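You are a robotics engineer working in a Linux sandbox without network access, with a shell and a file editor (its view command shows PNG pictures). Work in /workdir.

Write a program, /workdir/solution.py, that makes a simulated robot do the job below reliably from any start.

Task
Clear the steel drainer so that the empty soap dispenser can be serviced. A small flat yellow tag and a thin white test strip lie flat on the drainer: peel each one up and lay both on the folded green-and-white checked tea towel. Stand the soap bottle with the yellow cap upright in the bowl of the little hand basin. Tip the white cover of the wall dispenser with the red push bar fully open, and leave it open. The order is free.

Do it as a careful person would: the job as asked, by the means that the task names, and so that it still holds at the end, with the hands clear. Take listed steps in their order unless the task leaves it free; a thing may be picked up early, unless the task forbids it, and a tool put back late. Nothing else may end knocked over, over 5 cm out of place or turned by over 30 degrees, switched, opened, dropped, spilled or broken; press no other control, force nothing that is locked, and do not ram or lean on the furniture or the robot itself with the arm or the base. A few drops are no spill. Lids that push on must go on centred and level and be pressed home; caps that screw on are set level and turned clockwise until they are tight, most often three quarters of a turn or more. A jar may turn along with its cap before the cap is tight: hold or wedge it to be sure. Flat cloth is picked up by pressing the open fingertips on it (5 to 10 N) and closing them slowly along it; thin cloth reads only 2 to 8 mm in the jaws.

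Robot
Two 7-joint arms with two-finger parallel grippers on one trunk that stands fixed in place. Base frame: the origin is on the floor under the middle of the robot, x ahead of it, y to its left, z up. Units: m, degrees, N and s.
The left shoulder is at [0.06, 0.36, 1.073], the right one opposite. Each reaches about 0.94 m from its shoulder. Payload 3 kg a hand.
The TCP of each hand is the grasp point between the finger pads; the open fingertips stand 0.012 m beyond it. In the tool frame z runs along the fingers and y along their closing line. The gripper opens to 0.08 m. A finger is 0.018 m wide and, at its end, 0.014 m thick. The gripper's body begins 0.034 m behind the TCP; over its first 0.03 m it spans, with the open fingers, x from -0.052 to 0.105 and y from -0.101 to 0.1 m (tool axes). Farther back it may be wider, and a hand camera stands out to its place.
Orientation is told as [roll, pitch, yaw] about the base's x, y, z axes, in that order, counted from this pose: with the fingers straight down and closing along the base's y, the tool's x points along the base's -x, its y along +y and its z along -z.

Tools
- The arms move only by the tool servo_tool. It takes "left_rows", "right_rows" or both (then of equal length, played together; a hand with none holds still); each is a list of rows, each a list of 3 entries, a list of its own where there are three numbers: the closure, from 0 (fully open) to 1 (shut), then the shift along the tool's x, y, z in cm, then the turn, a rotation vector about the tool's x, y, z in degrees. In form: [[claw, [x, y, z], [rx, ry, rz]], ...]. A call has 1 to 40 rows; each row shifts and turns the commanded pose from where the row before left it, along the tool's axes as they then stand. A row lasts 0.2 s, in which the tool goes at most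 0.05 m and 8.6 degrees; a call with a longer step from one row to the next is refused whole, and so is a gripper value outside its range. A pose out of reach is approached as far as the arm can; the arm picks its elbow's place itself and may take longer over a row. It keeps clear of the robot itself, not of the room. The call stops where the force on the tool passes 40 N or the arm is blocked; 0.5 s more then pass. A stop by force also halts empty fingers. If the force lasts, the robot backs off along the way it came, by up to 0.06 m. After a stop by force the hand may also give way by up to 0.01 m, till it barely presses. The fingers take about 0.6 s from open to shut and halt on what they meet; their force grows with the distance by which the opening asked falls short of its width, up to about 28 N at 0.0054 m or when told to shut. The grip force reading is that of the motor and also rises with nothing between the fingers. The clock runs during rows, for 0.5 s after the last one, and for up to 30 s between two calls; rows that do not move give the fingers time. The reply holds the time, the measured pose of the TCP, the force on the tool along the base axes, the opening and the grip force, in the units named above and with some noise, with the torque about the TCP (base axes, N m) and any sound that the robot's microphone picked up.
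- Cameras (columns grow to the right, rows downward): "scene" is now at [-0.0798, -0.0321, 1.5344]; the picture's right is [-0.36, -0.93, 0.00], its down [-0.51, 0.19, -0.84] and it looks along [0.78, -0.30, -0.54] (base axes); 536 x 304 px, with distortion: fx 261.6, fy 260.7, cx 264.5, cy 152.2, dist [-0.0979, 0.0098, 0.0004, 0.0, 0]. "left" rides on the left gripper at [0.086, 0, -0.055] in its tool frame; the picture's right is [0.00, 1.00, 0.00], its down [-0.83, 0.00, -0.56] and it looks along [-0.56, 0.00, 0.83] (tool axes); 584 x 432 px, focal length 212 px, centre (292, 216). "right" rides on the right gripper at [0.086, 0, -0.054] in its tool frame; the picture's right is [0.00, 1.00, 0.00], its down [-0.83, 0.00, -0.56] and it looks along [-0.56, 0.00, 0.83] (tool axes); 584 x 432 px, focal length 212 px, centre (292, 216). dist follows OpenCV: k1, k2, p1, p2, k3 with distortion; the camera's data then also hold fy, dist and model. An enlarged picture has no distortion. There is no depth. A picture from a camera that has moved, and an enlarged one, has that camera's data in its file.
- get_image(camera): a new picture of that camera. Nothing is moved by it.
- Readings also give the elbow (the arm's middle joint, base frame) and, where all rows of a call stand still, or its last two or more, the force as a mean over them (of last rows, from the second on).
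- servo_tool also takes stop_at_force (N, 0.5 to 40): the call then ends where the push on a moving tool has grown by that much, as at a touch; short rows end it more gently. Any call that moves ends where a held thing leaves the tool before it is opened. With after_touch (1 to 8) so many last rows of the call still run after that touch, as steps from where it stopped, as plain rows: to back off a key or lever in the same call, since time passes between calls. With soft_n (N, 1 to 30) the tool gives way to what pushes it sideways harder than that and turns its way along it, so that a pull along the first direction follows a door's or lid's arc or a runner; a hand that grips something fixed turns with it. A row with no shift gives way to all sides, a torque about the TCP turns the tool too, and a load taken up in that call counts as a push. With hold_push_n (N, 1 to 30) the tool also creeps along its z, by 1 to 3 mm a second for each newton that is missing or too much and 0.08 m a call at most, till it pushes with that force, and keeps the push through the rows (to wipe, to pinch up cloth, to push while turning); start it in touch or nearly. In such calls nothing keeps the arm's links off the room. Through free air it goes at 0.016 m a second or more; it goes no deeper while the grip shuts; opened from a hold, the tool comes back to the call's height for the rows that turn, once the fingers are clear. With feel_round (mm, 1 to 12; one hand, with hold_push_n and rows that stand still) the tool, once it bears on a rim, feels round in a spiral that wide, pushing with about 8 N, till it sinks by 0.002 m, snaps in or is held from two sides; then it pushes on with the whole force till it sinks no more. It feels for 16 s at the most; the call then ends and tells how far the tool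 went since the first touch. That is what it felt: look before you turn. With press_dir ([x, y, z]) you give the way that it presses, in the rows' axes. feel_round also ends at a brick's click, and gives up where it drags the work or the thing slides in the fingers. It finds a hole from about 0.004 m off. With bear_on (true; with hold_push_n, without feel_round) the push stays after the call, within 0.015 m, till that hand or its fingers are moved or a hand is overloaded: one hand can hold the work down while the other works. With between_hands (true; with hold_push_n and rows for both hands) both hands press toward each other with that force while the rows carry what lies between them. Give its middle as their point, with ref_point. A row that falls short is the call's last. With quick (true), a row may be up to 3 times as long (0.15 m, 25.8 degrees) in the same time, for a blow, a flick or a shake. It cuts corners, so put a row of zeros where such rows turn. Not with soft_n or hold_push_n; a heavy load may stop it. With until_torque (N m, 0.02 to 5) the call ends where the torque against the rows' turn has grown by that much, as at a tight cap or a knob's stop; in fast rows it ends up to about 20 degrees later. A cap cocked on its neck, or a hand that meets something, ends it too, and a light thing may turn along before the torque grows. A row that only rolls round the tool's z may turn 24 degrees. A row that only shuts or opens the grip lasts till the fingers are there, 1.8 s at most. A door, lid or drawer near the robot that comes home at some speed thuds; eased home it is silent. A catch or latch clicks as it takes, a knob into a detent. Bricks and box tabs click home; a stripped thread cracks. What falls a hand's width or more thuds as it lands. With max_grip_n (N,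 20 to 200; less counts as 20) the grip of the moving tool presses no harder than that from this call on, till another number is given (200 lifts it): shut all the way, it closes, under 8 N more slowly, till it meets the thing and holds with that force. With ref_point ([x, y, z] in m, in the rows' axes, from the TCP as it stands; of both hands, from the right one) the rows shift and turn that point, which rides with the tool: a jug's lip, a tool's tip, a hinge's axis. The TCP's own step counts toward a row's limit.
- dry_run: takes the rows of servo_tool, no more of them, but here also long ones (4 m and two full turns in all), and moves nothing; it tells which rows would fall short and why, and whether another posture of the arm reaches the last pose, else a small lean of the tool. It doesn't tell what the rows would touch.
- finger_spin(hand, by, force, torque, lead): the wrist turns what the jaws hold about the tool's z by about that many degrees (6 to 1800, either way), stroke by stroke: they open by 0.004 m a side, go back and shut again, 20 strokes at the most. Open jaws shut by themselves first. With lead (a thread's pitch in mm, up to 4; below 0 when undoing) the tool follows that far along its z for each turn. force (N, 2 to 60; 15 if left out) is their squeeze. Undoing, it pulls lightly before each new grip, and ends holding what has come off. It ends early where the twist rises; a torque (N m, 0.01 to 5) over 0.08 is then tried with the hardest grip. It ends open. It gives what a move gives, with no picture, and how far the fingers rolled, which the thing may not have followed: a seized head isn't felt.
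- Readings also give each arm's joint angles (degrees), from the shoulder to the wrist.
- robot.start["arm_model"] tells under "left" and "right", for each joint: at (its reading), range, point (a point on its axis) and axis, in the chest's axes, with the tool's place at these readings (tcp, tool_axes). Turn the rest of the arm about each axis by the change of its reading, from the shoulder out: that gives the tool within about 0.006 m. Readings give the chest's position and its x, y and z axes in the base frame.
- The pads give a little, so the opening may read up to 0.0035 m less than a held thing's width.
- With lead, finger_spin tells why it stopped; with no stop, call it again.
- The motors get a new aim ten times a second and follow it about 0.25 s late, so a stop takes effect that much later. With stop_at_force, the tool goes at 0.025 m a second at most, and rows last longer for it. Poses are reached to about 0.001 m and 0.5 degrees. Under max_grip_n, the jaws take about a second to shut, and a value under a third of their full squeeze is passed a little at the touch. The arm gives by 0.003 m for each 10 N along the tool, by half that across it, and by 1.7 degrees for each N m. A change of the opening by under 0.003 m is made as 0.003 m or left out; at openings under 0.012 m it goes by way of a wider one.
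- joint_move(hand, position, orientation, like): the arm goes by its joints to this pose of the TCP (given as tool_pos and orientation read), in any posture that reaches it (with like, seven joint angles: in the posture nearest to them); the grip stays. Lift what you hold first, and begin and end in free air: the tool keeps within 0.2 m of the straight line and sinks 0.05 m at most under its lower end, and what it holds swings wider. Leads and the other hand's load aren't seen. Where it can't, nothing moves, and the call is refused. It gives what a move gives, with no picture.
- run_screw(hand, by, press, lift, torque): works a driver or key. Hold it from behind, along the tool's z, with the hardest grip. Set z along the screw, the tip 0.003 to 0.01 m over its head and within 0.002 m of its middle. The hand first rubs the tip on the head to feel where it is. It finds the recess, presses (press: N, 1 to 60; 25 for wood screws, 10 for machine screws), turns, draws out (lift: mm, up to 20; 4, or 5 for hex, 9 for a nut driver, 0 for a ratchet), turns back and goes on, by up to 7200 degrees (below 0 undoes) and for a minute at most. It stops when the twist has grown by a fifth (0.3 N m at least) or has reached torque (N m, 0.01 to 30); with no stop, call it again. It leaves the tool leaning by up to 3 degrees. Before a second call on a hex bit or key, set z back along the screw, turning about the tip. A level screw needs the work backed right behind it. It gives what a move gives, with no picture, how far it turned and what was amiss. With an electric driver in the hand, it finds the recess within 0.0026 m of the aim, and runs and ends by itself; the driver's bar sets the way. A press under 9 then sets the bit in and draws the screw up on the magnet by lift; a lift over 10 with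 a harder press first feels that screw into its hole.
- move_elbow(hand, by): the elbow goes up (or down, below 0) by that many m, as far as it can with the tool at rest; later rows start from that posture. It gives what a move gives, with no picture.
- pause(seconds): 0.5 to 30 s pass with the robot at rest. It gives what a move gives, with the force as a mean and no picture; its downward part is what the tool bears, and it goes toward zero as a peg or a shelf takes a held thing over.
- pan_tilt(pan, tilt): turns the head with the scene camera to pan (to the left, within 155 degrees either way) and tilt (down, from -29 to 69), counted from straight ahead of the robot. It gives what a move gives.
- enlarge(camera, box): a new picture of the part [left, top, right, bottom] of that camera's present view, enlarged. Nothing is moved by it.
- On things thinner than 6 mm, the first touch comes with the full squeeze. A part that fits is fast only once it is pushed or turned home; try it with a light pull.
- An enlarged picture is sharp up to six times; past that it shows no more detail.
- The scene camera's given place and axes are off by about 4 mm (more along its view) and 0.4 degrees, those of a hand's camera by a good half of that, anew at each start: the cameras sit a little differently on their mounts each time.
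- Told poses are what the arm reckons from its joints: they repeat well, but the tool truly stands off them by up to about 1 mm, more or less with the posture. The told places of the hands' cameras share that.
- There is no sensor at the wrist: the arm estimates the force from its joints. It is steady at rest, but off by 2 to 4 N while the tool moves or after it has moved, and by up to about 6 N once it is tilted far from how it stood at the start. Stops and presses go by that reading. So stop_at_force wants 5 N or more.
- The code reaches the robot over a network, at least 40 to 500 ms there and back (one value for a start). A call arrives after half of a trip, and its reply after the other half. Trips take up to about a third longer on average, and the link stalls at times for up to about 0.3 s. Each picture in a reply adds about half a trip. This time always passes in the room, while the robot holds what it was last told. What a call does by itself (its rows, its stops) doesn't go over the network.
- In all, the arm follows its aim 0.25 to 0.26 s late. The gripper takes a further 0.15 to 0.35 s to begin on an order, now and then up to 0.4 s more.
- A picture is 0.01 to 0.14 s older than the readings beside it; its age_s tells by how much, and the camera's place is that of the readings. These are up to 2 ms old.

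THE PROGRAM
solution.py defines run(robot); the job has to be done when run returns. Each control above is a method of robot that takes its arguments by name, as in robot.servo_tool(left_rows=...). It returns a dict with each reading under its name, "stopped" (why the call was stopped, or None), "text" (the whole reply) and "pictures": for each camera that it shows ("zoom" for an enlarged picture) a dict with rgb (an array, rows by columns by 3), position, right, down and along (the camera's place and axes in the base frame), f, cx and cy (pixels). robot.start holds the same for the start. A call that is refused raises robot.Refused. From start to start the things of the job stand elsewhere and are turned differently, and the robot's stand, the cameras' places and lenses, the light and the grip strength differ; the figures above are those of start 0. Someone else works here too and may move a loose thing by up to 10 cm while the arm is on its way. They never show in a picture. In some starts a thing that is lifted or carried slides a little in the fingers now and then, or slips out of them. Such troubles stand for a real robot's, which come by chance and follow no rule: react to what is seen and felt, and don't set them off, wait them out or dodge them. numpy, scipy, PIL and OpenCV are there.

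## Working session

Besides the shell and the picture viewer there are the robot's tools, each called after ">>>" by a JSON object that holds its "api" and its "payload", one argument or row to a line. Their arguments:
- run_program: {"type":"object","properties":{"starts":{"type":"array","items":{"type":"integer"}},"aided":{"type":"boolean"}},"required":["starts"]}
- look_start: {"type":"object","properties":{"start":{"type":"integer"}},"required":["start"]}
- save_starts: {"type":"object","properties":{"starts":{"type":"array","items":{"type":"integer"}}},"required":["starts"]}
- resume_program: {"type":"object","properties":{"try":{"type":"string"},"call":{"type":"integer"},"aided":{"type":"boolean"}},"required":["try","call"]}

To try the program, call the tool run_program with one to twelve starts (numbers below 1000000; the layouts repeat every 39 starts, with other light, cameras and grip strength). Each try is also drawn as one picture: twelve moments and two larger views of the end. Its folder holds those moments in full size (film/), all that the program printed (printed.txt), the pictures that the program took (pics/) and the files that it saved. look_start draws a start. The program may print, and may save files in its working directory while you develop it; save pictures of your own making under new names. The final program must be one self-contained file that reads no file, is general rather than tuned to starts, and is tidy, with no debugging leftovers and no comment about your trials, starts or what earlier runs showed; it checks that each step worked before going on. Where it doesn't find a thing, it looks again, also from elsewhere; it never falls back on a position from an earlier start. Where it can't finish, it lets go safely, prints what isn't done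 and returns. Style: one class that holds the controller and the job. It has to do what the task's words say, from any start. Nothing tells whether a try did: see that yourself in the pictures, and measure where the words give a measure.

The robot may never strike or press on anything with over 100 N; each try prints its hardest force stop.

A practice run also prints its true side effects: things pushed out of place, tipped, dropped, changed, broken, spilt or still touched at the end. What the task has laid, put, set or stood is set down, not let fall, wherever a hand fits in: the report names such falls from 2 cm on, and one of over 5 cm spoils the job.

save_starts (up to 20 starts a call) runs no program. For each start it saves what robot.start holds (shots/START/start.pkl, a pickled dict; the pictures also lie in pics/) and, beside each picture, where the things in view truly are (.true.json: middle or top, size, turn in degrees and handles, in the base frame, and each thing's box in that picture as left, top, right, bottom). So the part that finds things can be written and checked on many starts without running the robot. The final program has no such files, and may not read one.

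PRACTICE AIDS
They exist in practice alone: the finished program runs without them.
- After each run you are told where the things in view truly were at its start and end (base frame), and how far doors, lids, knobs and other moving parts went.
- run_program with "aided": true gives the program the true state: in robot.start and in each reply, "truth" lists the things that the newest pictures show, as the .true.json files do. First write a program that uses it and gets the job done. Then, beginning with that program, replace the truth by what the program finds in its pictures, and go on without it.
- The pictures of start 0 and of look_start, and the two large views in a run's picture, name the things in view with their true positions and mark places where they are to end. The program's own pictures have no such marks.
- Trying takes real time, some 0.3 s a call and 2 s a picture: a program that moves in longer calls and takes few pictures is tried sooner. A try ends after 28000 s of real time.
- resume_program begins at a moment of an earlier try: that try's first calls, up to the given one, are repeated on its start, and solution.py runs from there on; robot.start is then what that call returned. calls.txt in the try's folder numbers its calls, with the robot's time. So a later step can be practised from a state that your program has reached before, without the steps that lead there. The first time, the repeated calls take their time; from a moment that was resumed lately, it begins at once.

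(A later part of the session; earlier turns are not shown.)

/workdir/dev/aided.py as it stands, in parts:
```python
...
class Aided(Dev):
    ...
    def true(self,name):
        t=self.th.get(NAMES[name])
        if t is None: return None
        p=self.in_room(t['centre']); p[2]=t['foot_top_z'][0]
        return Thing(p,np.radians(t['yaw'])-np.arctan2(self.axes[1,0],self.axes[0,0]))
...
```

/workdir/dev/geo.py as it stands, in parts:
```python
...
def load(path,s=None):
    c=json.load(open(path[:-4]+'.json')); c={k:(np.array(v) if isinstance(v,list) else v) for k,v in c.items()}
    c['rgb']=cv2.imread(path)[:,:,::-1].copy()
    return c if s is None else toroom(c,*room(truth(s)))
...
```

```bash
cd /workdir/dev; cat p3_see.py
```

```text
    # ------------------------------------------------------------------ taking pictures

    def view(self, picture, camera, carrier):
        """A picture with its camera's true place, and the axes of what carries it, in the room frame."""
        axes = np.array([picture[axis] for axis in ("right", "down", "along")]).T
        return dict(picture, position=self.in_room(picture["position"]) + carrier @ self.mounts[camera],
                    axes=self.axes.T @ axes, carrier=carrier, free=np.ones(picture["rgb"].shape[:2], np.uint8))

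    def snap(self, hand):
        """A picture of a hand's camera, with the gripper marked as in the way."""
        picture = self.call("get_image", camera=hand)["pictures"][hand]
        p, R = self.pose(hand)
        view = self.view(picture, hand, R)
        finger = FINGER + [0, self.opening(hand) / 2, 0]
        for part in (finger, finger * [1, -1, 1], PALM):
            corners = np.clip(project(view, p + part @ R.T), -3000, 3000).astype(np.int32)
            cv2.fillConvexPoly(view["free"], cv2.convexHull(corners), 0)
        return view

    def head_view(self, pan, tilt, towards=None):
        """Turns the head and takes a picture, enlarged to the given lines of sight (in the base frame)."""
        scene, tilt = self.robot.start["pictures"]["scene"], np.clip(tilt, *np.radians([-29, 69]))
        self.call("pan_tilt", pan=float(np.degrees(pan)), tilt=float(np.degrees(tilt)))
        head, size = turn(2, pan) @ turn(1, tilt), scene["rgb"].shape[1::-1]
        box = [(0, 0), size]
        if towards is not None:
            ahead, left, up = (towards @ head).T
            flat = np.stack([-left, -up], -1) / ahead[:, None]
            flat *= 1 + scene.get("dist", [0])[0] * np.minimum((flat ** 2).sum(-1, keepdims=True), 1.5)
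            pixels = scene["f"] * flat + [scene["cx"], scene["cy"]]
            box = np.clip([pixels.min(0) - 8, pixels.max(0) + 8], 0, size)
        picture = self.call("enlarge", camera="scene", box=np.ravel(box).astype(int).tolist())["pictures"]["zoom"]
        self.eye = picture["position"]
        return self.view(picture, "scene", self.axes.T @ head)

    def gaze(self, points, aside=0.0):
        """An enlarged picture of the points, with the head turned to them or so far aside."""
        towards = unit((np.asarray(points) - self.in_room(self.eye)) @ self.axes.T)
        middle = unit(towards.mean(0))
        return self.head_view(np.arctan2(middle[1], middle[0]) + aside, -np.arcsin(middle[2]), towards)

    def blocked(self, hand, q, points):
        """Whether the arm, in each of these postures, stands between the head and each of the points."""
        eye = self.in_room(self.eye)
        centres = self.balls(hand, q) - eye
        along = np.clip(centres @ unit(points - eye).T, 0, None)
        beside = np.sqrt(np.abs((centres ** 2).sum(-1)[..., None] - along ** 2)) - BALLS[:, 4, None]
        return beside.min(-2) < 0.025

    # ------------------------------------------------------------------ the room and the cover

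    def calibrate_hands(self):
        for hand in HANDS:
            view = self.view(self.robot.start["pictures"][hand], hand, self.pose(hand)[1])
            error, fit = mount_error(view, self.pose(hand))
            if fit > 0.6:
                self.mounts[hand] = error

    def find_room(self):
        """Fits the room frame to the dispensers' push bars and to the straight edges round them."""
        along = self.robot.start["pictures"]["scene"]["along"]
        for aside, tilt in product(np.radians([0, -45, 45, -90, 90]), np.radians([30, 10])):
            picture = self.head_view(np.arctan2(along[1], along[0]) + aside, tilt)
            pair = bar_pair(picture)
            if pair:
                break
        else:
            raise Trouble("the dispensers are nowhere to be seen")
        self.origin, self.axes = pair[0], turn(2, pair[1])
        self.axes = self.axes @ turn(2, squareness(self.view(picture, "scene", np.eye(3)))[2])
        region = list(product([-0.1], (-0.26, 0.08), (1.13, 1.23)))
        seen = [(view, bar, patch) for view in [self.gaze(region, aside) for aside in np.radians([-32, 32, 0])]
                for colour, bar in (("red", BAR), ("blue", BAR + TO_BLUE_BAR)) for patch in matching(view, colour, bar)]
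        if len(seen) < 3:
            raise Trouble("the dispensers' push bars are not clearly seen")

        def misses(x):
            return np.concatenate([x[2:] / [0.007, 0.003, 0.007]] + [
                misfit(view, bar + [x[0], x[1], 0] - view["carrier"] @ x[2:], patch) for view, bar, patch in seen])

        x = least_squares(misses, np.zeros(5), x_scale=0.001, loss="soft_l1").x
        self.origin, self.mounts["scene"] = self.origin + self.axes[:, :2] @ x[:2], x[2:]

    def read_cover(self, view):
        """Takes the cover's opening from where a picture shows its bar."""
        angles = np.radians(np.arange(0, 95, 0.5))
        fits = [(np.abs(misfit(view, red_bar(angle), patch)).mean() / np.ptp(patch, axis=0).max(), angle)
                for patch in patches(view, "red") for angle in angles]
        if not fits or min(fits)[0] > 0.12:
            return False
        self.cover = min(fits)[1] if min(fits)[1] > np.radians(4) else 0.0
        return True

    def refine_room(self, hand):
        """Shifts the room frame to where a hand's camera sees the red bar from close by."""
        view = self.snap(hand)
        found = matching(view, "red", red_bar(self.cover))
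        if not found:
            raise Trouble("the hand does not see the red bar")
        shift = least_squares(lambda x: misfit(view, red_bar(self.cover) + x, found[0]), np.zeros(3),
                              x_scale=0.001, loss="soft_l1").x
        if self.cover:
            self.read_cover(view)
        elif np.abs(shift).max() < 0.025:
            self.origin = self.origin + self.axes[:, :2] @ shift[:2]

    # ------------------------------------------------------------------ the loose things

    def may_be(self, view, name, thing):
        """Whether the thing can rest where it seems to be."""
        pixel = project(view, thing.at + LOOKS[name].height * UP)
        x0, x1, y0, y1 = BASIN if thing.at[2] < DRAINER_Z - 0.05 else DRAINER
        if not ((0 < pixel).all() and (pixel < view["rgb"].shape[1::-1]).all()
                and x0 - 0.02 < thing.at[0] < x1 + 0.02 and y0 - 0.02 < thing.at[1] < y1 + 0.05):
            return False
        if name not in FLAT:
            return True
        sight = thing.at - view["position"]
        crossing = view["position"] + sight * (TOWEL_Z - view["position"][2]) / sight[2]
        over_towel = "towel" in self.things and outside(crossing, self.things["towel"], *SIZES["towel"][:2]) < 0.003
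        return over_towel == (thing.at[2] > DRAINER_Z + 0.005)

    def sightings(self, view, name, around, radius):
        """The places near a point where a picture may show a thing, with their scores, best first."""
        levels = {"towel": [DRAINER_Z], "bottle": [DRAINER_Z, BASIN_FLOOR[2]]}.get(name, [DRAINER_Z])
        if name in FLAT and "towel" in self.things and np.linalg.norm((self.things["towel"].at - around)[:2]) < 1.5 * radius + 0.11:
            levels = [DRAINER_Z, TOWEL_Z]
        return sorted(((score, thing) for level in levels
                       for score, thing in candidates(view, name, np.append(around[:2], level), radius)
                       if self.may_be(view, name, thing)), key=lambda sighting: -sighting[0])

    def recognise(self, view, name, around, radius):
        """The score and the exact place of a thing near a point, or None; the known place is preferred."""
        known = self.things.get(name)

        def merit(sighting):
            near = known is not None and np.linalg.norm(sighting[1].at - known.at) < 0.016
            return sighting[0] + 0.08 * near

        best = max((sighting for sighting in self.sightings(view, name, around, radius)
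                    if sighting[0] > LOOKS[name].sure), key=merit, default=None)
        if best is None:
            return None
        thing = sharpen(view, name, best[1])
        if known is not None:
            thing = Thing(thing.at, known.yaw + wrap(thing.yaw - known.yaw, np.radians(min(LOOKS[name].period, 180))))
        return best[0], thing

    def look_at(self, hand, name):
        """Finds a known thing again with a hand's camera, and what lies on it."""
        view, known = self.snap(hand), self.things[name]
        found = self.recognise(view, name, known.at, 0.13)
        if found is None:
            del self.things[name]
            raise Trouble(f"the hand does not see the {name} where it was")
        riders = [flat for flat in FLAT if name == "towel" and self.on_towel(flat)]
        self.things[name] = thing = found[1]
        for flat in riders:
            rider = self.things[flat]
            self.things[flat] = rider = Thing(carried((rider.at, np.eye(3)), known, thing)[0], rider.yaw + thing.yaw - known.yaw)
            self.things[flat] = (self.recognise(view, flat, rider.at, 0.04) or (0, rider))[1]
        return thing

    def inspect(self, name, at):
        """Looks closely with the head for a thing at a place."""
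        reach = SIZES[name][0] / 2 + 0.045
        view = self.gaze(outline(Thing(at + LOOKS[name].height * UP, 0.0), 2 * reach, 2 * reach))
        return self.recognise(view, name, at, 0.06)

    def scan(self, name, overview):
        """Looks closely at the likeliest places of a thing in a picture of the whole drainer."""
        tiles = product(np.linspace(*DRAINER[:2], 7)[1::2], np.linspace(*DRAINER[2:], 7)[1::2], [DRAINER_Z])
        hints = [hint for tile in tiles for hint in self.sightings(overview, name, np.array(tile), 0.125)]
        places = []
        for score, thing in sorted(hints, key=lambda hint: -hint[0]):
            if score > 0.25 and len(places) < 4 and all(np.linalg.norm(thing.at - place) > 0.04 for place in places):
                places.append(thing.at)
        if name == "bottle":
            places += [BASIN_FLOOR + [0, y, 0] for y in (-0.05, 0.05)]
        best = None
        for place in places:
            found = self.inspect(name, place)
            if found and (best is None or found[0] > best[0]):
                best = found
            if best and best[0] > min(LOOKS[name].sure + 0.2, 0.9):
                break
        return best

    def survey(self):
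        """Looks with the head how everything stands; what the robot itself hides stays as the hands saw it."""
        overview = None
        for name in SIZES:
            known = self.things.get(name)
            found = known and self.inspect(name, known.at)
            if not found and known:
                top = outline(known, *SIZES[name][:2]) + LOOKS[name].height * UP
                if any(self.blocked(hand, self.joints(hand), top).any() for hand in HANDS):
                    continue
            if not found:
                self.things.pop(name, None)
                overview = overview or self.gaze(list(product(DRAINER[:2], DRAINER[2:], (DRAINER_Z, 1.06))))
                found = self.scan(name, overview)
            if found:
                self.things[name] = found[1]
        if "cover" in self.boxes:
            self.read_cover(self.gaze(np.vstack([red_bar(angle) for angle in np.radians([-5, 45, 95])])))

    def search(self, name):
        """Looks for a thing with a hand's camera, from over one part of the drainer after another."""
        places = np.array(list(product(np.linspace(*DRAINER[:2], 5)[1::2], np.linspace(*DRAINER[2:], 5)[1::2], [DRAINER_Z])))
        if name == "bottle":
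            places = np.vstack([places, BASIN_FLOOR])
        in_sight = ~np.any([self.blocked(hand, self.joints(hand), places) for hand in HANDS], 0)
        for place in places[np.argsort(in_sight, kind="stable")]:
            options = []
            for hand, yaw, lean in product(HANDS, np.radians(range(0, 360, 30)), np.radians([0, 20])):
                pose = raised((np.append(place[:2], DRAINER_Z), downward(yaw, lean)), 0, 0.22)
                options.append(dict(hand=hand, way=[pose], cost=lean, gap=FULL_GAP))
            plan = self.choose(options)
            if plan:
                view = self.snap(self.take_up(plan, f"look for the {name}"))
                found = [self.recognise(view, name, place + [x, y, 0], 0.11) for x, y in product((-0.1, 0.1), repeat=2)]
                if any(found):
                    self.things[name] = max(filter(None, found), key=lambda sighting: sighting[0])[1]
                    return
        raise Trouble(f"the {name} is nowhere to be seen")
```

```bash
cd /workdir/dev; cat p4_job.py; echo -------; cat devtools.py; echo -------; cat aided.py; echo ------; cat build*.sh 2>/dev/null
```

```text
    # ------------------------------------------------------------------ resting and taking up work

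    def choose_rests(self):
        """Finds postures in which the arms leave the work free and in the head's sight."""
        eye = self.in_room(self.eye)
        work = np.array([*product(np.linspace(*DRAINER[:2], 5), np.linspace(*DRAINER[2:], 5), [DRAINER_Z]),
                         *product(BASIN[:2], BASIN[2:], [DRAINER_Z]),
                         *[self.hook(angle) for angle in np.linspace(0, FULLY_OPEN, 4)]])
        q = np.radians([(swing, tilt, 0, bend, 0, min(180 - tilt - bend, 140), -30)
                        for swing, tilt, bend in product(range(-135, 16, 15), range(-60, 31, 15), range(60, 141, 15))])
        for hand in HANDS:
            centres = self.balls(hand, q) - eye
            along = np.clip(centres @ unit(work - eye).T, 0, None)
            beside = np.sqrt(np.abs((centres ** 2).sum(-1)[..., None] - along ** 2)) - BALLS[:, 4, None]
            apart = np.linalg.norm(centres[:, FIRST_WRIST_BALL:, None, :2] - (work - eye)[:, :2], axis=-1).min((1, 2))
            cost = ((beside.min(1) < 0.025).sum(-1) + 100 * np.clip(0.08 - self.clearance(hand, q), 0, None)
                    + 10 * np.clip(0.2 - apart, 0, None) + 0.6 * np.linalg.norm(q - np.radians(READY), axis=1))
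            self.rest[hand] = q[np.argmin(cost)]

    def park(self, hand):
        if hand in self.busy:
            self.travel(hand, self.rest[hand])
            self.busy.remove(hand)

    def take_up(self, plan, what):
        """Brings the hand of a plan to the beginning of its way."""
        if plan is None:
            raise Trouble(f"neither arm can {what}")
        hand = plan["hand"]
        self.park(HANDS[hand == "left"])
        self.busy.add(hand)
        self.travel(hand, plan["q"])
        self.set_gap(hand, plan["gap"])
        return hand

    def approach(self, name, planner):
        """Brings a hand close over a thing, till its camera twice finds it in one place; gives the plan."""
        for _ in range(4):
            plan = planner()
            hand = self.take_up(plan, STEPS[name])
            planned, last = self.things[name], None
            for _ in range(4):
                seen = self.look_at(hand, name)
                grasp = carried(plan["way"][1], planned, seen)
                if steps(grasp, plan["way"][1], 0.03, 0.25) > 1:
                    break
                if last is not None and steps(grasp, last, 0.006, 0.07) == 1:
                    self.glide(hand, [raised(grasp, 0.022)], 0.02)
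                    return dict(plan, way=[grasp, raised(grasp, CARRY), *plan["way"][3:]])
                self.glide(hand, [raised(grasp, 0.045)], 0.02)
                last = grasp
            self.glide(hand, plan["way"][:1])
            self.look_at(hand, name)
        raise Trouble(f"the {name} does not stay in place")

    def touch_down(self, hand, pose):
        """Lowers the tool gently to a touch; gives its height over the pose then, or None."""
        if not self.servo(hand, [raised(pose, -0.008)], 0.003, stop_at_force=5):
            return None
        return self.pose(hand)[0][2] - pose[0][2]

    def holds(self, hand, width):
        return self.gap[hand] == 0 and -0.005 < self.opening(hand) - width < 0.004

    def carry(self, hand, name, width, way):
        self.servo(hand, way, 0.02, 0.08)
        if not self.holds(hand, width):
            raise Trouble(f"the {name} is not in the fingers")
        if steps(self.pose(hand), way[-1], 0.008, 0.06) > 1:
            raise Trouble(f"the {hand} hand fell short with the {name}")

    def let_go(self, hand):
        """Sets down whatever the hand holds, and draws the hand out of the work."""
        if self.gap[hand] == 0 and self.opening(hand) > 0.004:
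            self.servo(hand, [raised(self.pose(hand), -0.2)], 0.005, stop_at_force=5)
            self.set_gap(hand, min(self.opening(hand) + 0.014, FULL_GAP))
        p, R = self.pose(hand)
        if R[2, 2] > -0.5:
            self.servo(hand, [raised((p, R), 0, max(p[0] + 0.33, 0))], 0.01)
        elif p[2] < 1.08:
            self.servo(hand, [raised((p, R), 1.08 - p[2])], 0.02)

    # ------------------------------------------------------------------ the bottle

    def plan_bottle(self):
        bottle, options = self.things["bottle"], []
        level = bottle.at[2] + CARRY
        stops = [np.array([x, y, level]) for x, y in BASIN_APPROACH if bottle.at[1] > y]
        for hand, yaw, lean, swing, aside in product(HANDS, np.radians(range(0, 360, 20)), LEANS,
                                                     np.radians([0, -35, -70, 35]), (-0.025, -0.055, 0.005)):
            height = SIZES["bottle"][2] - CAP_HEIGHT + tips_below(lean)
            grasp = bottle.at + height * UP, downward(yaw, lean)
            place = carried(grasp, bottle, Thing(BASIN_FLOOR + [0, aside, 0], bottle.yaw + swing))
            way = [raised(grasp, 0.06, 0.03), grasp, raised(grasp, CARRY),
                   *[(stop + height * UP, place[1]) for stop in stops], raised(place, level - BASIN_FLOOR[2]), place]
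            cost = abs(lean) + 0.2 * abs(swing + 0.4) + 8 * abs(aside + 0.025)
            options.append(dict(hand=hand, way=way, cost=cost, gap=0.07))
        return self.choose(options, ["bottle"])

    def move_bottle(self):
        plan = self.approach("bottle", self.plan_bottle)
        hand, (grasp, *over, place) = plan["hand"], plan["way"]
        if self.servo(hand, [grasp], 0.005, stop_at_force=8):
            raise Trouble("the fingers met something over the bottle")
        self.set_gap(hand, 0)
        self.carry(hand, "bottle", CAP_WIDTH, over[:1])
        self.carry(hand, "bottle", CAP_WIDTH, [*over[1:], raised(place, 0.03)])
        height = self.touch_down(hand, place)
        if height is None or height > 0.016:
            raise Trouble("the bottle did not meet the floor of the basin")
        self.set_gap(hand, 0.06)
        self.glide(hand, over[:-3:-1])

    # ------------------------------------------------------------------ the tag and the strip

    def on_towel(self, name):
        if name not in self.things or "towel" not in self.things:
            return False
        thing = self.things[name]
        over = outside(outline(thing, *SIZES[name][:2]), self.things["towel"], *SIZES["towel"][:2])
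        return over.max() < 0.025 and over.mean() < -0.015

    def room_for(self, points, name):
        """How far points on the drainer are from its rims and from the other things on it."""
        x, y = points[..., 0], points[..., 1]
        room = np.minimum.reduce([x - DRAINER[0], DRAINER[1] - x, y - DRAINER[2], DRAINER[3] - y])
        for other, thing in self.things.items():
            if other != name and not (other == "towel" and self.things[name].at[2] > TOWEL_Z - 0.005):
                room = np.minimum(room, outside(points, thing, *SIZES[other][:2]))
        return room.min(-1)

    def pinches(self, name, thing):
        """The best places along a flat thing for the fingers: shift, room round the fingers, cost."""
        length, width, _ = SIZES[name]
        shifts = np.array([0, -0.15, 0.15, -0.3, 0.3]) * length
        places = Thing(thing.at + shifts[:, None] * heading(thing.yaw), thing.yaw)
        room = self.room_for(fingerprints(places, width + 0.016), name)
        cost = 15 * np.abs(shifts) + 100 * np.clip(0.012 - room, 0, None)
        return [(shifts[k], room[k], cost[k]) for k in np.argsort(cost)[:3] if room[k] > 0]

    def spots(self, name, hand, shift):
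        """Places on the towel for a flat thing that is held so far along it, with their costs."""
        towel, (length, width, _) = self.things["towel"], SIZES[name]
        other = "strip" if name == "tag" else "tag"
        along, across = np.array(list(product(np.linspace(-0.03, 0.03, 7), np.linspace(-0.048, 0.048, 25)))).T
        for yaw in towel.yaw + np.radians(range(0, 360, 15)):
            at = towel.at + SIZES["towel"][2] * UP + np.stack([along, across, 0 * along], -1) @ turn(2, yaw).T
            held = at + shift * heading(yaw)
            edge = outline(Thing(at, yaw), length, width)
            over = outside(edge, towel, *SIZES["towel"][:2]).max(-1)
            cost = (50 * np.clip(over + (0.014 if name == "tag" else 0.004), 0, None) + 3 * np.hypot(along, across)
                    + 4 * np.clip(np.linalg.norm(held - self.shoulder(hand), axis=-1) - 0.75, 0, None))
            cost[over > (-0.004 if name == "tag" else 0.012)] = np.inf
            if self.on_towel(other):
                points = np.concatenate([edge, fingerprints(Thing(held, yaw), width + 0.01)], -2)
                apart = outside(points, self.things[other], *SIZES[other][:2]).min(-1)
                cost += np.where(apart > 0.004, 60 * np.clip(0.012 - apart, 0, None), np.inf)
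            else:
                cost += 80 * np.clip(0.016 + width / 2 - np.abs(across), 0, None)
            for half in (across < 0, across >= 0):
                k = np.argmin(np.where(half, cost, np.inf))
                if half[k] and cost[k] < np.inf:
                    yield Thing(at[k], yaw), cost[k]

    def ways_to_towel(self, grasp, thing, spots):
        """The ways on from a lifted flat thing to spots on the towel, with their costs."""
        for spot, cost in spots:
            place = carried(grasp, thing, spot)
            way = [raised(place, DRAINER_Z + CARRY - TOWEL_Z), place, raised(place, 0.04, 0.06)]
            yield way, cost + 0.15 * abs(wrap(spot.yaw - thing.yaw))

    def plan_flat(self, name):
        thing, options = self.things[name], []
        for hand, (shift, _, pinch_cost) in product(HANDS, self.pinches(name, thing)):
            spots = list(self.spots(name, hand, shift))
            for flip, lean in product((0, np.pi), LEANS):
                grasp = thing.at + shift * heading(thing.yaw) + tips_below(lean) * UP, downward(thing.yaw + flip, lean)
                start = [raised(grasp, 0.07, 0.03), grasp, raised(grasp, CARRY)]
                options += [dict(hand=hand, way=start + way, cost=cost + pinch_cost + abs(lean), shift=shift,
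                                 gap=SIZES[name][1] + 0.016) for way, cost in self.ways_to_towel(grasp, thing, spots)]
        return self.choose(options, self.passable())

    def passable(self):
        return [] if "bottle" in self.things and self.things["bottle"].at[1] > DRAINER[2] else ["bottle"]

    def move_flat(self, name):
        if name in self.cramped or not self.pinches(name, self.things[name]):
            self.slide(name)
        plan = self.approach(name, lambda: self.plan_flat(name))
        hand, (grasp, lifted, *onward), width = plan["hand"], plan["way"], SIZES[name][1]
        height = self.touch_down(hand, grasp)
        if height is None or height > 0.005:
            self.cramped.add(name)
            raise Trouble(f"the fingers did not get down beside the {name}")
        self.set_gap(hand, 0)
        thing = self.things.pop(name)
        self.carry(hand, name, width, [lifted])
        for _ in range(4):
            self.carry(hand, name, width, onward[:1])
            planned = self.things["towel"]
            towel = self.look_at(hand, "towel")
            spots = self.spots(name, hand, plan["shift"])
            best = self.choose([dict(hand=hand, way=[self.pose(hand), *way], cost=cost + steps(way[0], onward[0], 0.01, 0.1) / 20)
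                                for way, cost in self.ways_to_towel(grasp, thing, spots)], self.passable(), from_here=True)
            if best is None:
                raise Trouble(f"the {hand} hand cannot bring the {name} to the towel")
            onward = best["way"][1:]
            if np.linalg.norm(towel.at - planned.at) < 0.025:
                break
        self.carry(hand, name, width, onward[:1])
        height = self.touch_down(hand, onward[1])
        if height is None:
            raise Trouble(f"the {name} did not meet the towel")
        self.set_gap(hand, width + 0.01)
        self.servo(hand, [raised(self.pose(hand), 0.02), onward[2]], 0.02)

    def slide(self, name):
        """Draws a flat thing, under the shut fingertips, to where there is room to pinch it."""
        def plan():
            thing, options = self.things[name], []
            for angle in np.radians(range(0, 360, 30)):
                way_out = 0.035 * heading(angle)
                end = Thing(thing.at + way_out, thing.yaw)
                room = min(self.room_for(fingerprints(end, SIZES[name][1] + 0.016), name),
                           self.room_for(outline(end, *SIZES[name][:2]), name))
                for hand, flip, lean in product(HANDS, np.radians([0, 90, 180, 270]), LEANS[:3]):
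                    press = thing.at + (SIZES[name][2] + tips_below(lean)) * UP, downward(thing.yaw + flip, lean)
                    drawn = press[0] + way_out, press[1]
                    way = [raised(press, 0.07, 0.03), press, press, drawn, raised(drawn, 0.07, 0.03)]
                    options.append(dict(hand=hand, way=way, cost=60 * (0.04 - min(room, 0.04)) + abs(lean), gap=0))
            return self.choose(options, self.passable())

        self.cramped.discard(name)
        best = self.approach(name, plan)
        hand, (press, _, drawn, clear) = best["hand"], best["way"]
        if self.touch_down(hand, press) is None:
            raise Trouble(f"the fingers did not meet the {name}")
        p, R = self.pose(hand)
        self.servo(hand, [(np.append(drawn[0][:2], p[2]), R)], 0.004, hold_push_n=6)
        self.glide(hand, [raised(self.pose(hand), 0.02), clear])
        self.look_at(hand, name)

    # ------------------------------------------------------------------ the cover

    @staticmethod
    def hook(angle):
        """Where the TCP of level fingers is that bear the cover by its bar, at this opening."""
        return HINGE + turn(1, angle) @ (BAR_EDGE - HINGE) - [0.004 * np.sin(angle), 0, FINGER_HALF_WIDTH]

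    def cover_way(self, R, count):
        under = self.hook(self.cover) - (0.014 + 0.02 * np.sin(self.cover)) * UP
        arc = [self.hook(angle) for angle in np.linspace(self.cover, FULLY_OPEN, count)]
        return [(p, R) for p in (under - [0.13, 0, 0], under, *arc, arc[-1] - [0.09, 0, 0])]

    def plan_cover(self):
        options = []
        for hand, yaw, rise, roll in product(HANDS, np.radians([0, -12, 12, -24, 24]), np.radians([0, 8]),
                                             np.radians([0, -15, 15])):
            R = downward(yaw, np.pi / 2 + rise) @ turn(2, np.pi + roll)
            options.append(dict(hand=hand, way=self.cover_way(R, 4), cost=2 * (abs(yaw) + rise + abs(roll)), gap=0))
        return self.choose(options, ["soap dispenser", "cover"])

    def open_cover(self):
        plan = self.plan_cover()
        hand = self.take_up(plan, STEPS["cover"])
        self.refine_room(hand)
        before, under, *arc, _ = self.cover_way(plan["way"][0][1], 18)
        self.glide(hand, [before, raised(under, 0, 0.05)])
        if self.servo(hand, [under], 0.005, stop_at_force=8):
            raise Trouble("the fingers met something under the cover")
        self.boxes["cover"] = OPEN_COVER
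        if self.servo(hand, arc[:-1], 0.008):
            raise Trouble("the cover is stuck")
        self.servo(hand, [arc[-1], (self.hook(FULLY_OPEN + 0.05), arc[-1][1])], 0.002, stop_at_force=6)
        p, R = self.pose(hand)
        self.servo(hand, [(p - [0.025, 0, 0.001], R)], 0.003)
        self.glide(hand, [(p - [0.09, 0, 0], R)], 0.02)

    # ------------------------------------------------------------------ the job

    def work(self, name):
        missing = {name, "towel"} - set(self.things) if name in ("tag", "strip") else {name} - set(self.things)
        for lost in sorted(missing - {"cover"}):
            self.search(lost)
        if name not in self.undone():
            return
        if name == "bottle":
            self.move_bottle()
        elif name == "cover":
            self.open_cover()
        else:
            self.move_flat(name)

    def undone(self):
        bottle = self.things.get("bottle")
        done = {"bottle": bottle is not None and bottle.at[2] < BASIN_FLOOR[2] + 0.01,
                "tag": self.on_towel("tag"), "strip": self.on_towel("strip"),
                "cover": self.cover > FULLY_OPEN - np.radians(5)}
        return [name for name in STEPS if not done[name]]

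    def run(self):
        tries = Counter()
        try:
            self.find_room()
            self.choose_rests()
            while True:
                for hand in HANDS:
                    self.park(hand)
                self.survey()
                due = [name for name in self.undone() if tries[name] < TRIES]
                if not due:
                    break
                tries[due[0]] += 1
                try:
                    self.work(due[0])
                except (Trouble, self.robot.Refused) as trouble:
                    print(f"Trouble: {trouble}.")
                    for hand in self.busy:
                        self.let_go(hand)
        except (Trouble, self.robot.Refused) as trouble:
            print(f"Giving up: {trouble}.")
        for name in self.undone():
            print(f"Not done: {STEPS[name]}.")
        if not self.undone():
            print("The job is done.")
-------

import time, pickle
np.set_printoptions(precision=4, suppress=True, linewidth=200)
class Dev(Job):
    def __init__(self, robot):
        super().__init__(robot); self.th={}; self.note(robot.start); self.log=[]
    def note(self,d):
        for t in d.get('truth') or []: self.th[t['name']]=t
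    def call(self,control,**a):
        q0={h:self.state[h+'_joint angles'] for h in HANDS}
        d=super().call(control,**a); self.note(d)
        h=a.get('hand') or ('left' if 'left_rows' in a else 'right' if 'right_rows' in a else None)
        if h and control!='dry_run':
            ex=[l for l in d['text'].split('\n') if not l.startswith(('left_','right_','t:','chest','head','right joints allow','left joints allow'))]
            ex=[e[:60]+'..' if 'changed by as much' in e else e for e in ex]
            dq=''
            if 'like' in a: dq=' dq %.0f'%np.abs(np.array(a['like'])-d[h+'_joint angles']).max()
            print('  t%.1f'%d['t'],control[:5],h[0],self.pose(h)[0],'q',np.round(d[h+'_joint angles']).astype(int).tolist(),'F',np.round(np.array(d[h+'_force'])@self.axes,1),'g',d[h+'_finger_gap'],d[h+'_finger_force'],'clr %.3f'%self.clearance(h,self.joints(h)[None],True)[0]+dq,*ex)
        return d
    def true_room(self):
        c=self.th['hand soap dispenser cover']; a=unit(c['axis'])
        self.axes=np.array([[a[1],-a[0],0],a,[0,0,1]]).T; self.origin=np.array(c['pivot'])*[1,1,0]
    def thing(self,n):
        t=[v for k,v in self.th.items() if n in k][0]
        return self.in_room(t['centre']),np.radians(t.get('yaw',0))-np.arctan2(self.axes[1,0],self.axes[0,0]),t
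    def show(self,n):
        p,y,t=self.thing(n); print('     TRUE',n,p,'yaw %.0f'%np.degrees(y),'tilt',t.get('tilt'),'now',t.get('now'),t.get('foot_top_z'))
    def img(self,c): return self.call('get_image',camera=c)['pictures'][c]
-------

NAMES=dict(tag='plastic code tag',strip='sanitiser test stick',towel='folded tea towel',bottle='hand soap refill')
class Aided(Dev):
    def __init__(self,robot):
        super().__init__(robot); self.data=[]; self.kind='start'
    def call(self,control,**a):
        d=super().call(control,**a)
        for cam,pic in (d.get('pictures') or {}).items():
            p=dict(pic); p['rgb']=cv2.imencode('.png',np.ascontiguousarray(pic['rgb']))[1]
            self.data.append(dict(kind=self.kind,cam=cam,pic=p,truth=dict(self.th),seen=[t['name'] for t in d.get('truth') or []],state={k:v for k,v in self.state.items() if k not in('pictures','truth')},gap=dict(self.gap)))
        return d
    def true(self,name):
        t=self.th.get(NAMES[name])
        if t is None: return None
        p=self.in_room(t['centre']); p[2]=t['foot_top_z'][0]
        return Thing(p,np.radians(t['yaw'])-np.arctan2(self.axes[1,0],self.axes[0,0]))
    def find_room(self):
        self.true_room(); self.kind='bars'
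        self.gaze([(-0.1,y,z) for y in (-0.25,0.07) for z in (1.13,1.23)])
    def survey(self):
        self.kind='drainer'; self.gaze(list(product(DRAINER[:2],DRAINER[2:],(DRAINER_Z,1.06))))
        for n in NAMES:
            if self.true(n): self.things[n]=self.true(n)
        self.kind='towel'; self.gaze(outline(self.things['towel'],0.2,0.2))
        if self.things['bottle'].at[1]<0.3:
            self.kind='basin'; self.gaze(list(product(BASIN[:2],BASIN[2:],(0.88,0.94))))
        if 'cover' in self.boxes:
            self.kind='cover'; self.gaze([self.hook(a)+[0,y,0] for a in (0,0.7,1.5) for y in (-0.25,0.07)])
        for n in NAMES:
            if self.true(n): self.things[n]=self.true(n)
        self.cover=np.radians(self.th['hand soap dispenser cover']['now'])
        self.boxes.pop('bottle',None)
        if self.things['bottle'].at[2]>0.85: self.boxes['bottle']=(-0.67,-0.02,0.16,0.8,0.9,1.06)
        print('SURVEY',{n:(t.at.round(3).tolist(),round(np.degrees(t.yaw))) for n,t in self.things.items()},np.degrees(self.cover))
    def look_at(self,hand,name):
        self.kind='look '+name; self.snap(hand)
        t=self.true(name); old=self.things.get(name)
        if old is not None:
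            t=Thing(t.at,old.yaw+wrap(t.yaw-old.yaw,np.pi))
            if np.linalg.norm(t.at-old.at)>0.004: print('MOVED',name,old,t)
        self.things[name]=t
        return t
    def refine_room(self,hand):
        self.kind='refine'; self.snap(hand)
    def search(self,name): raise Trouble('search')
    def work(self,name):
        t0=time.time(); print('=== WORK',name)
        try: super().work(name)
        finally:
            for h in self.busy: self.kind='after '+name; self.snap(h)
            print('=== END',name,'real %.0f'%(time.time()-t0))
def run(robot):
    j=Aided(robot)
    try: j.run()
    finally: pickle.dump(j.data,open('data.pkl','wb'))
------
```

```bash
cd /workdir; ls; ls runs | tail -20; ls runs/022_start17; cat dev/data.py dev/vis.py dev/cache.py dev/restcheck.py dev/plancheck.py; python -c "
import json;print(json.dumps(json.load(open('shots/0/pics/000_scene.true.json')),indent=0)[:3000])" | tr '\n' ' '
```

```text
dev
pics
runs
shots
solution.py
start0
view
014_start7
015_start7
016_start7
017_start7
018_start7
019_start7
020_start7
021_start5
022_start1
022_start11
022_start14
022_start17
022_start2
022_start20
022_start25
022_start27
022_start31
022_start37
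022_start8
022_start9
calls.txt
data.pkl
film
film.png
pics
printed.txt
solution.py
import pickle,glob,cv2,numpy as np,sys
from truth import *
NAMES=dict(tag='plastic code tag',strip='sanitiser test stick',towel='folded tea towel',bottle='hand soap refill')
def records(run):
    s=int(run.split('start')[-1]); R,o=room(truth(s%39))
    D=pickle.load(open(run+'/data.pkl','rb'))
    c=[d['truth'].get('hand soap dispenser cover') for d in D]; c=[x for x in c if x]
    if c: R,o=room({'hand soap dispenser cover':c[0]})
    ry=np.arctan2(R[1,0],R[0,0])
    for i,d in enumerate(D):
        p=dict(d['pic']); p['rgb']=cv2.imdecode(p['rgb'],1)
        d['pic']=p; d['R'],d['o']=R,o; d['id']=f"{run.split('/')[-1]}#{i}"; d['s']=s
        ax=np.array([p[a] for a in ('right','down','along')]).T
        d['view']=dict(p,position=(np.array(p['position'])-o)@R,axes=R.T@ax,hand=d['cam'] if d['cam'] in('left','right') else None)
        d['T']={}
        for k,n in NAMES.items():
            t=d['truth'].get(n)
            if t:
                q=(np.array(t['centre'])-o)@R; q[2]=t['foot_top_z'][0]; d['T'][k]=(q,np.radians(t['yaw'])-ry,n in d['seen'],t)
        yield d
def sheet(ims,labels,path,cols,scale=1.0):
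    H=int(max(i.shape[0] for i in ims)*scale); W=int(max(i.shape[1] for i in ims)*scale)
    out=np.zeros((H*((len(ims)+cols-1)//cols),W*cols,3),np.uint8)
    for k,(im,l) in enumerate(zip(ims,labels)):
        if im.ndim==2: im=np.repeat(im[...,None],3,2)
        im=cv2.resize(np.clip(np.nan_to_num(im),0,255).astype(np.uint8)[:,:,::-1],None,fx=scale,fy=scale,interpolation=cv2.INTER_AREA)[:H,:W]
        y,x=H*(k//cols),W*(k%cols); out[y:y+im.shape[0],x:x+im.shape[1]]=im
        cv2.putText(out,l,(x+3,y+12),0,0.4,(0,255,255),1)
    cv2.imwrite(path,out)
if __name__=='__main__':
    D=list(records(sys.argv[1]))
    print([(d['kind'],d['pic']['rgb'].shape[:2],round(d['pic']['f'])) for d in D])
    sheet([d['pic']['rgb'] for d in D],[d['id'][-3:]+d['kind'] for d in D],'/workdir/view/d.png',6,0.5)
exec(open('/workdir/dev/p1_head.py').read()+open('/workdir/dev/p1b_vision.py').read())
_cal={}
def cal(s,h):
    from calib import sv
    from truth import start
    if (s,h) not in _cal: _cal[s,h]=mount_error(*sv(start(s),h))[0]
    return _cal[s,h]
def free(d):
    v=dict(d['view']); m=np.ones(v['rgb'].shape[:2],np.uint8)
    if v['hand']:
        h=v['hand']; st=d['state']; gap=st[h+'_finger_gap']
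        R=d['R'].T@Rotation.from_euler('xyz',st[h+'_orientation'],degrees=True).as_matrix()@FINGERS_DOWN; p=(np.array(st[h+'_tool_pos'])-d['o'])@d['R']
        v['position']=v['position']+R@cal(d['s'],h)
        parts=[[(x,s*(gap/2+y),z) for x in (-0.011,0.011) for y,z in ((-0.0005,0.011),(0.015,0.011),(-0.0005,-0.01),(0.008,-0.036),(0.034,-0.036))] for s in (-1,1)]
        parts.append([(x,y,z) for x in (-0.05,0.021) for y in (-0.15,0.15) for z in (-0.034,-0.06)])
        for P in parts:
            cv2.fillConvexPoly(m,cv2.convexHull(np.clip(project(v,p+np.array(P)@R.T),-3000,3000).astype(np.int32)),0)
    v['free']=m
    return v
from data import *
import os
def load_all(pattern='../runs/02[12]*'):
    out=[]
    for run in sorted(glob.glob(pattern)): out+=list(records(run))
    for d in out:
        if 'towel' in d['T']:
            at,yaw,*r=d['T']['towel']; d['T']['towel']=(at-0.008*np.array([-np.sin(yaw),np.cos(yaw),0]),yaw,*r)
    return out
import sys,time,numpy as np
from truth import *
src=''.join(open(f'/workdir/dev/{f}').read() for f in ('p1_head.py','p2_motion.py','p4_job.py'))
exec(src)
np.set_printoptions(precision=3,suppress=True,linewidth=200)
class R: pass
def setq(j,h,q): j.state=dict(j.state); j.state[h+'_joint angles']=np.degrees(q).tolist()
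for s in range(39):
    r=R(); r.start=start(s); j=Job(r); th=truth(s); j.axes,j.origin=room(th); ry=np.arctan2(j.axes[1,0],j.axes[0,0])
    j.boxes['bottle']=(-0.67,-0.02,0.16,0.8,0.9,1.06)
    j.choose_rests(); out=f"{s:2d} {np.degrees(ry):.0f} {j.in_room([0,0,0])[:2]}"
    for h in HANDS:
        t0=time.time()
        try: n=len(j.route(h,j.rest[h]))
        except Trouble: n='X'
        out+=f" | {np.degrees(j.joints(h)).round().astype(int)} c{j.clearance(h,j.joints(h)[None])[0]:.3f} -> {np.degrees(j.rest[h][[0,1,3]]).round().astype(int)} c{j.clearance(h,j.rest[h][None])[0]:.3f} n{n} {time.time()-t0:.1f}s"; setq(j,h,j.rest[h])
    print(out,flush=True)
import sys,time,numpy as np
from truth import *
src=''.join(open(f'/workdir/dev/{f}').read() for f in ('p1_head.py','p2_motion.py','p4_job.py'))
exec(src)
np.set_printoptions(precision=3,suppress=True,linewidth=200)
class R: pass
def setq(j,h,q): j.state=dict(j.state); j.state[h+'_joint angles']=np.degrees(q).tolist()
def endq(j,p):
    q=p['q'][None]; w=p['way']
    for a,b in zip(w,w[1:]):
        P,Rr=between(a,b,steps(a,b,0.02,0.1))
        for i in range(len(P)): q,_=j.follow(p['hand'],q,P[i:i+1],Rr[i:i+1])
    return q[0]
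for s in map(int,sys.argv[1:]):
    r=R(); r.start=start(s); j=Job(r); th=truth(s); j.axes,j.origin=room(th); ry=np.arctan2(j.axes[1,0],j.axes[0,0])
    for k,n in dict(tag='plastic code tag',strip='sanitiser test stick',towel='folded tea towel',bottle='hand soap refill').items():
        p=j.in_room(th[n]['centre']); p[2]=0.912; j.things[k]=Thing(p,np.radians(th[n]['yaw'])-ry)
    j.boxes['bottle']=(-0.67,-0.02,0.16,0.8,0.9,1.06)
    j.choose_rests(); out=f"{s:2d} rest {np.degrees(j.rest['left'][:2]).round()} {np.degrees(j.rest['right'][:2]).round()}"
    for h in HANDS:
        try: n=len(j.route(h,j.rest[h]))
        except Trouble: n='X'
        out+=f' {n}'; setq(j,h,j.rest[h])
    for name in STEPS:
        t0=time.time()
        if name in('tag','strip') and not j.pinches(name,j.things[name]):
            out+=' CRAMPED'; t=j.things[name]; j.things[name]=Thing(t.at+[0.025,0.025,0],t.yaw)
        p=j.plan_bottle() if name=='bottle' else j.plan_cover() if name=='cover' else j.plan_flat(name)
        if p is None: out+=f' | {name} NONE {time.time()-t0:.0f}s'; 
        else:
            h=p['hand']; Rr=p['way'][1][1]
            out+=f" | {name} {h[0]} c{p['cost']:.1f} l{np.degrees(np.arcsin(Rr[2,0])):.0f} r{1000*p['room']:.0f} p{np.degrees(p['play']):.0f} {time.time()-t0:.0f}s"
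            try: n1=len(j.route(h,p['q']))
            except Trouble: n1='X'
            if name=='bottle': p=dict(p,way=p['way']+p['way'][-2:-4:-1])
            setq(j,h,endq(j,p))
        if name=='bottle': j.things['bottle']=Thing(BASIN_FLOOR,0); j.boxes.pop('bottle')
        elif name=='cover': j.boxes['cover']=OPEN_COVER
        elif p:
            g,pl=p['way'][1],p['way'][4]; Rz=pl[1]@g[1].T; t=j.things[name]
            j.things[name]=Thing(pl[0]+Rz@(t.at-g[0]),t.yaw+np.arctan2(Rz[1,0],Rz[0,0]))
            out+=' o%.0f'%(1000*outside(outline(j.things[name],*SIZES[name][:2]),j.things['towel'],0.153,0.153).max())+('' if j.on_towel(name) else ' OFF')
        if p:
            try: n2=len(j.route(h,j.rest[h]))
            except Trouble: n2='X'
            out+=f' {n1}{n2}'; setq(j,h,j.rest[h])
    print(out,flush=True)
{ "time_s": 0.0, "things": [ { "name": "plastic code tag", "centre": [ 0.655, 0.122, 0.913 ], "size": [ 0.07, 0.04, 0.002 ], "yaw": -78.0, "tilt": 0, "foot_top_z": [ 0.912, 0.914 ], "box": [ 133, 199, 157, 214 ] }, { "name": "folded tea towel", "centre": [ 0.759, -0.03, 0.92 ], "size": [ 0.158, 0.164, 0.017 ], "yaw": -62.0, "tilt": 0, "foot_top_z": [ 0.911, 0.929 ], "box": [ 157, 162, 214, 199 ] }, { "name": "sanitiser test stick", "centre": [ 0.767, 0.256, 0.914 ], "size": [ 0.16, 0.01, 0.004 ], "yaw": 136.0, "tilt": 0, "foot_top_z": [ 0.912, 0.916 ], "box": [ 87, 181, 126, 210 ] }, { "name": "hand soap refill", "centre": [ 0.849, -0.209, 0.984 ], "size": [ 0.081, 0.055, 0.144 ], "yaw": -58.0, "tilt": 0, "foot_top_z": [ 0.912, 1.056 ], "box": [ 214, 126, 236, 163 ] }, { "name": "hand basin", "top": [ 0.552, -0.534, 0.78 ], "size": [ 0.24, 0.1 ], "yaw": -135.0 }, { "name": "hand soap dispenser cover", "centre": [ 0.686, -0.556, 1.306 ], "handles": [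 [ 0.642, -0.602, 1.21 ] ], "moves": "turns", "axis": [ 0.71, 0.71, 0.0 ], "pivot": [ 0.728, -0.598, 1.398 ], "now": 0.0, "shut_open": [ 0.0, 85.0 ], "box": [ 306, 36, 354, 111 ] } ] } 
```

View /workdir/start0/pics/000_scene.png

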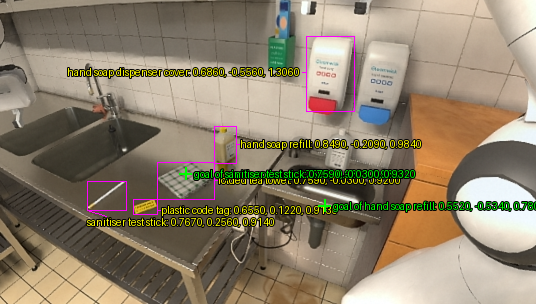

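```bash
cd /workdir/runs; grep -n "Trouble\|MOVED" 02[12]*/printed.txt | cut -c1-230; for s in 8 17; do grep -B8 -A6 "not in the fingers" 022_start$s/printed.txt | cut -c1-260; echo; done
```

```text
021_start5/printed.txt:29:MOVED tag Thing(at=array([-0.5869,  0.2319,  0.912 ]), yaw=np.float64(2.3038346126325147)) Thing(at=array([-0.5317,  0.2432,  0.912 ]), yaw=np.float64(2.2165681500327983))
021_start5/printed.txt:33:MOVED tag Thing(at=array([-0.5317,  0.2432,  0.912 ]), yaw=np.float64(2.2165681500327983)) Thing(at=array([-0.5042,  0.2496,  0.912 ]), yaw=np.float64(2.129301687433082))
022_start17/printed.txt:42:Trouble: the tag is not in the fingers.
022_start20/printed.txt:20:Trouble: the bottle is not in the fingers.
022_start20/printed.txt:55:Trouble: the tag is not in the fingers.
022_start20/printed.txt:108:Trouble: the strip is not in the fingers.
022_start20/printed.txt:183:Trouble: the right arm does not reach the planned posture.
022_start25/printed.txt:39:Trouble: the tag is not in the fingers.
022_start27/printed.txt:35:MOVED tag Thing(at=array([-0.6392,  0.2249,  0.912 ]), yaw=np.float64(-1.9722220547535922)) Thing(at=array([-0.6138,  0.2376,  0.912 ]), yaw=np.float64(-1.9722220547535922))
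022_start31/printed.txt:33:MOVED tag Thing(at=array([-0.6357,  0.4038,  0.912 ]), yaw=np.float64(-1.4311699866353504)) Thing(at=array([-0.6215,  0.3811,  0.912 ]), yaw=np.float64(-1.4311699866353504))
022_start37/printed.txt:37:Trouble: the tag is not in the fingers.
022_start37/printed.txt:109:Trouble: the right arm does not reach the planned posture.
022_start8/printed.txt:39:Trouble: the tag is not in the fingers.
  t83.4 servo r [-0.4756  0.3384  1.0242] q [8, -4, 24, 131, 2, 53, -70] F [-1.2  0.6  1.1] g 0.0556 0.2 clr 0.107
  t85.4 servo r [-0.4766  0.339   0.9687] q [8, 1, 24, 134, -1, 45, -68] F [ 0.5 -0.6  0.4] g 0.0556 0.0 clr 0.088
  t87.1 servo r [-0.4764  0.3383  0.9461] q [8, 4, 24, 135, -2, 42, -68] F [-0.8 -0.1  1.4] g 0.0556 0.0 clr 0.066
  t90.0 servo r [-0.4752  0.3388  0.9239] q [9, 6, 23, 136, -4, 39, -66] F [-1.8 -1.9  1.4] g 0.0556 0.1 clr 0.044 stopped in row 10 (right hand): the force on the tool change..
  t91.9 servo r [-0.4752  0.3388  0.9239] q [9, 6, 23, 136, -4, 39, -66] F [-1.8 -2.   1.3] g 0.0386 44.5 clr 0.044
  t93.1 servo r [-0.4764  0.3387  0.9582] q [8, 2, 24, 134, -1, 44, -68] F [-1.1 -1.7  1. ] g 0.0386 44.8 clr 0.078
  t96.1 servo r [-0.2563  0.3597  0.9594] q [0, 18, 12, 112, -5, 50, -57] F [ 0.1 -0.7  0.3] g 0.0183 0.1 clr 0.079 stopped in row 12 (right hand): the held thing left the tool; the commanded pose is now the measured one
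=== END tag real 39
Trouble: the tag is not in the fingers.
  t98.5 servo r [-0.2565  0.3594  0.9422] q [1, 20, 12, 112, -5, 48, -57] F [ 0.  -0.6  2. ] g 0.0 34.8 clr 0.062 stopped in row 5 (right hand): the force on the tool changed..
  t100.0 servo r [-0.2565  0.3594  0.9423] q [1, 20, 12, 112, -5, 48, -57] F [ 0.1 -0.6  1.6] g 0.0141 0.1 clr 0.062
  t102.2 servo r [-0.257   0.3593  1.0799] q [0, 11, 13, 104, -2, 66, -58] F [-1.8 -0.2  0.1] g 0.0141 0.1 clr 0.109
  t103.9 joint r [-0.4844  0.3354  1.1326] q [12, 1, 24, 106, -8, 91, -62] F [ 0.3 -0.8 -1.4] g 0.0141 0.2 clr 0.109 dq 3
  t105.6 joint r [-0.6444  0.2251  1.1952] q [20, -8, 40, 108, -13, 117, -65] F [-2.8 -0.3 -0.5] g 0.0141 0.1 clr 0.088 dq 0
  t107.9 joint r [-0.4923  0.1212  1.4038] q [4, -26, 19, 91, -7, 129, -47] F [ 0.3 -1.6  1. ] g 0.0141 0.1 clr 0.053 dq 1

  t87.7 servo l [-0.5486  0.5163  1.0239] q [-25, -41, -61, 144, -40, 65, -65] F [0.3 0.4 0.2] g 0.0558 0.0 clr 0.144
  t89.7 servo l [-0.5485  0.5148  0.9692] q [-22, -36, -69, 148, -42, 55, -65] F [ 0.2 -0.9  0.9] g 0.0558 0.0 clr 0.089
  t91.4 servo l [-0.5491  0.517   0.9463] q [-19, -34, -74, 149, -43, 51, -66] F [0.6 0.6 0.4] g 0.0558 0.1 clr 0.066
  t94.2 servo l [-0.5481  0.5165  0.9244] q [-16, -32, -79, 150, -45, 47, -65] F [ 0.6  0.1 -0.2] g 0.0558 0.1 clr 0.044 stopped in row 10 (left hand): the force on the tool changed..
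  t96.1 servo l [-0.5483  0.516   0.9244] q [-16, -31, -78, 150, -45, 47, -64] F [ 0.5 -0.1  0.1] g 0.0387 32.2 clr 0.045
  t97.3 servo l [-0.5487  0.5165  0.9594] q [-21, -35, -71, 148, -42, 54, -65] F [ 0.6 -0.3  0.3] g 0.0387 32.1 clr 0.079
  t101.5 servo l [-0.2325  0.5452  0.9584] q [64, -47, -123, 89, -42, 67, -50] F [1.  0.8 1. ] g 0.0081 0.2 clr 0.079 stopped in row 16 (left hand): the held thing left the tool; the commanded pose is now the measured one
=== END tag real 40
Trouble: the tag is not in the fingers.
  t103.9 servo l [-0.2329  0.5457  0.9429] q [64, -48, -123, 90, -43, 66, -49] F [0.8 0.5 2.2] g 0.0 25.0 clr 0.062 stopped in row 6 (left hand): the force on the tool changed ..
  t105.5 servo l [-0.2329  0.5457  0.9429] q [64, -48, -123, 90, -43, 66, -49] F [0.9 0.2 1.5] g 0.014 0.0 clr 0.062
  t107.7 servo l [-0.2324  0.5458  1.0795] q [63, -42, -116, 80, -37, 81, -53] F [ 0.1  0.8 -0.2] g 0.014 0.0 clr 0.134
  t109.9 joint l [-0.4077  0.6654  1.1673] q [32, -36, -102, 82, -28, 93, -40] F [ 0.5 -0.4  1. ] g 0.014 0.0 clr 0.054 dq 1
  t112.0 joint l [-0.5819  0.6952  1.2384] q [3, -30, -90, 84, -18, 104, -28] F [0.2 0.9 0.5] g 0.014 0.1 clr 0.165 dq 0
  t113.8 joint l [-0.7196  0.663   1.2869] q [-28, -24, -77, 86, -9, 116, -16] F [0.1 1.6 0.7] g 0.014 0.1 clr 0.200 dq 0
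```

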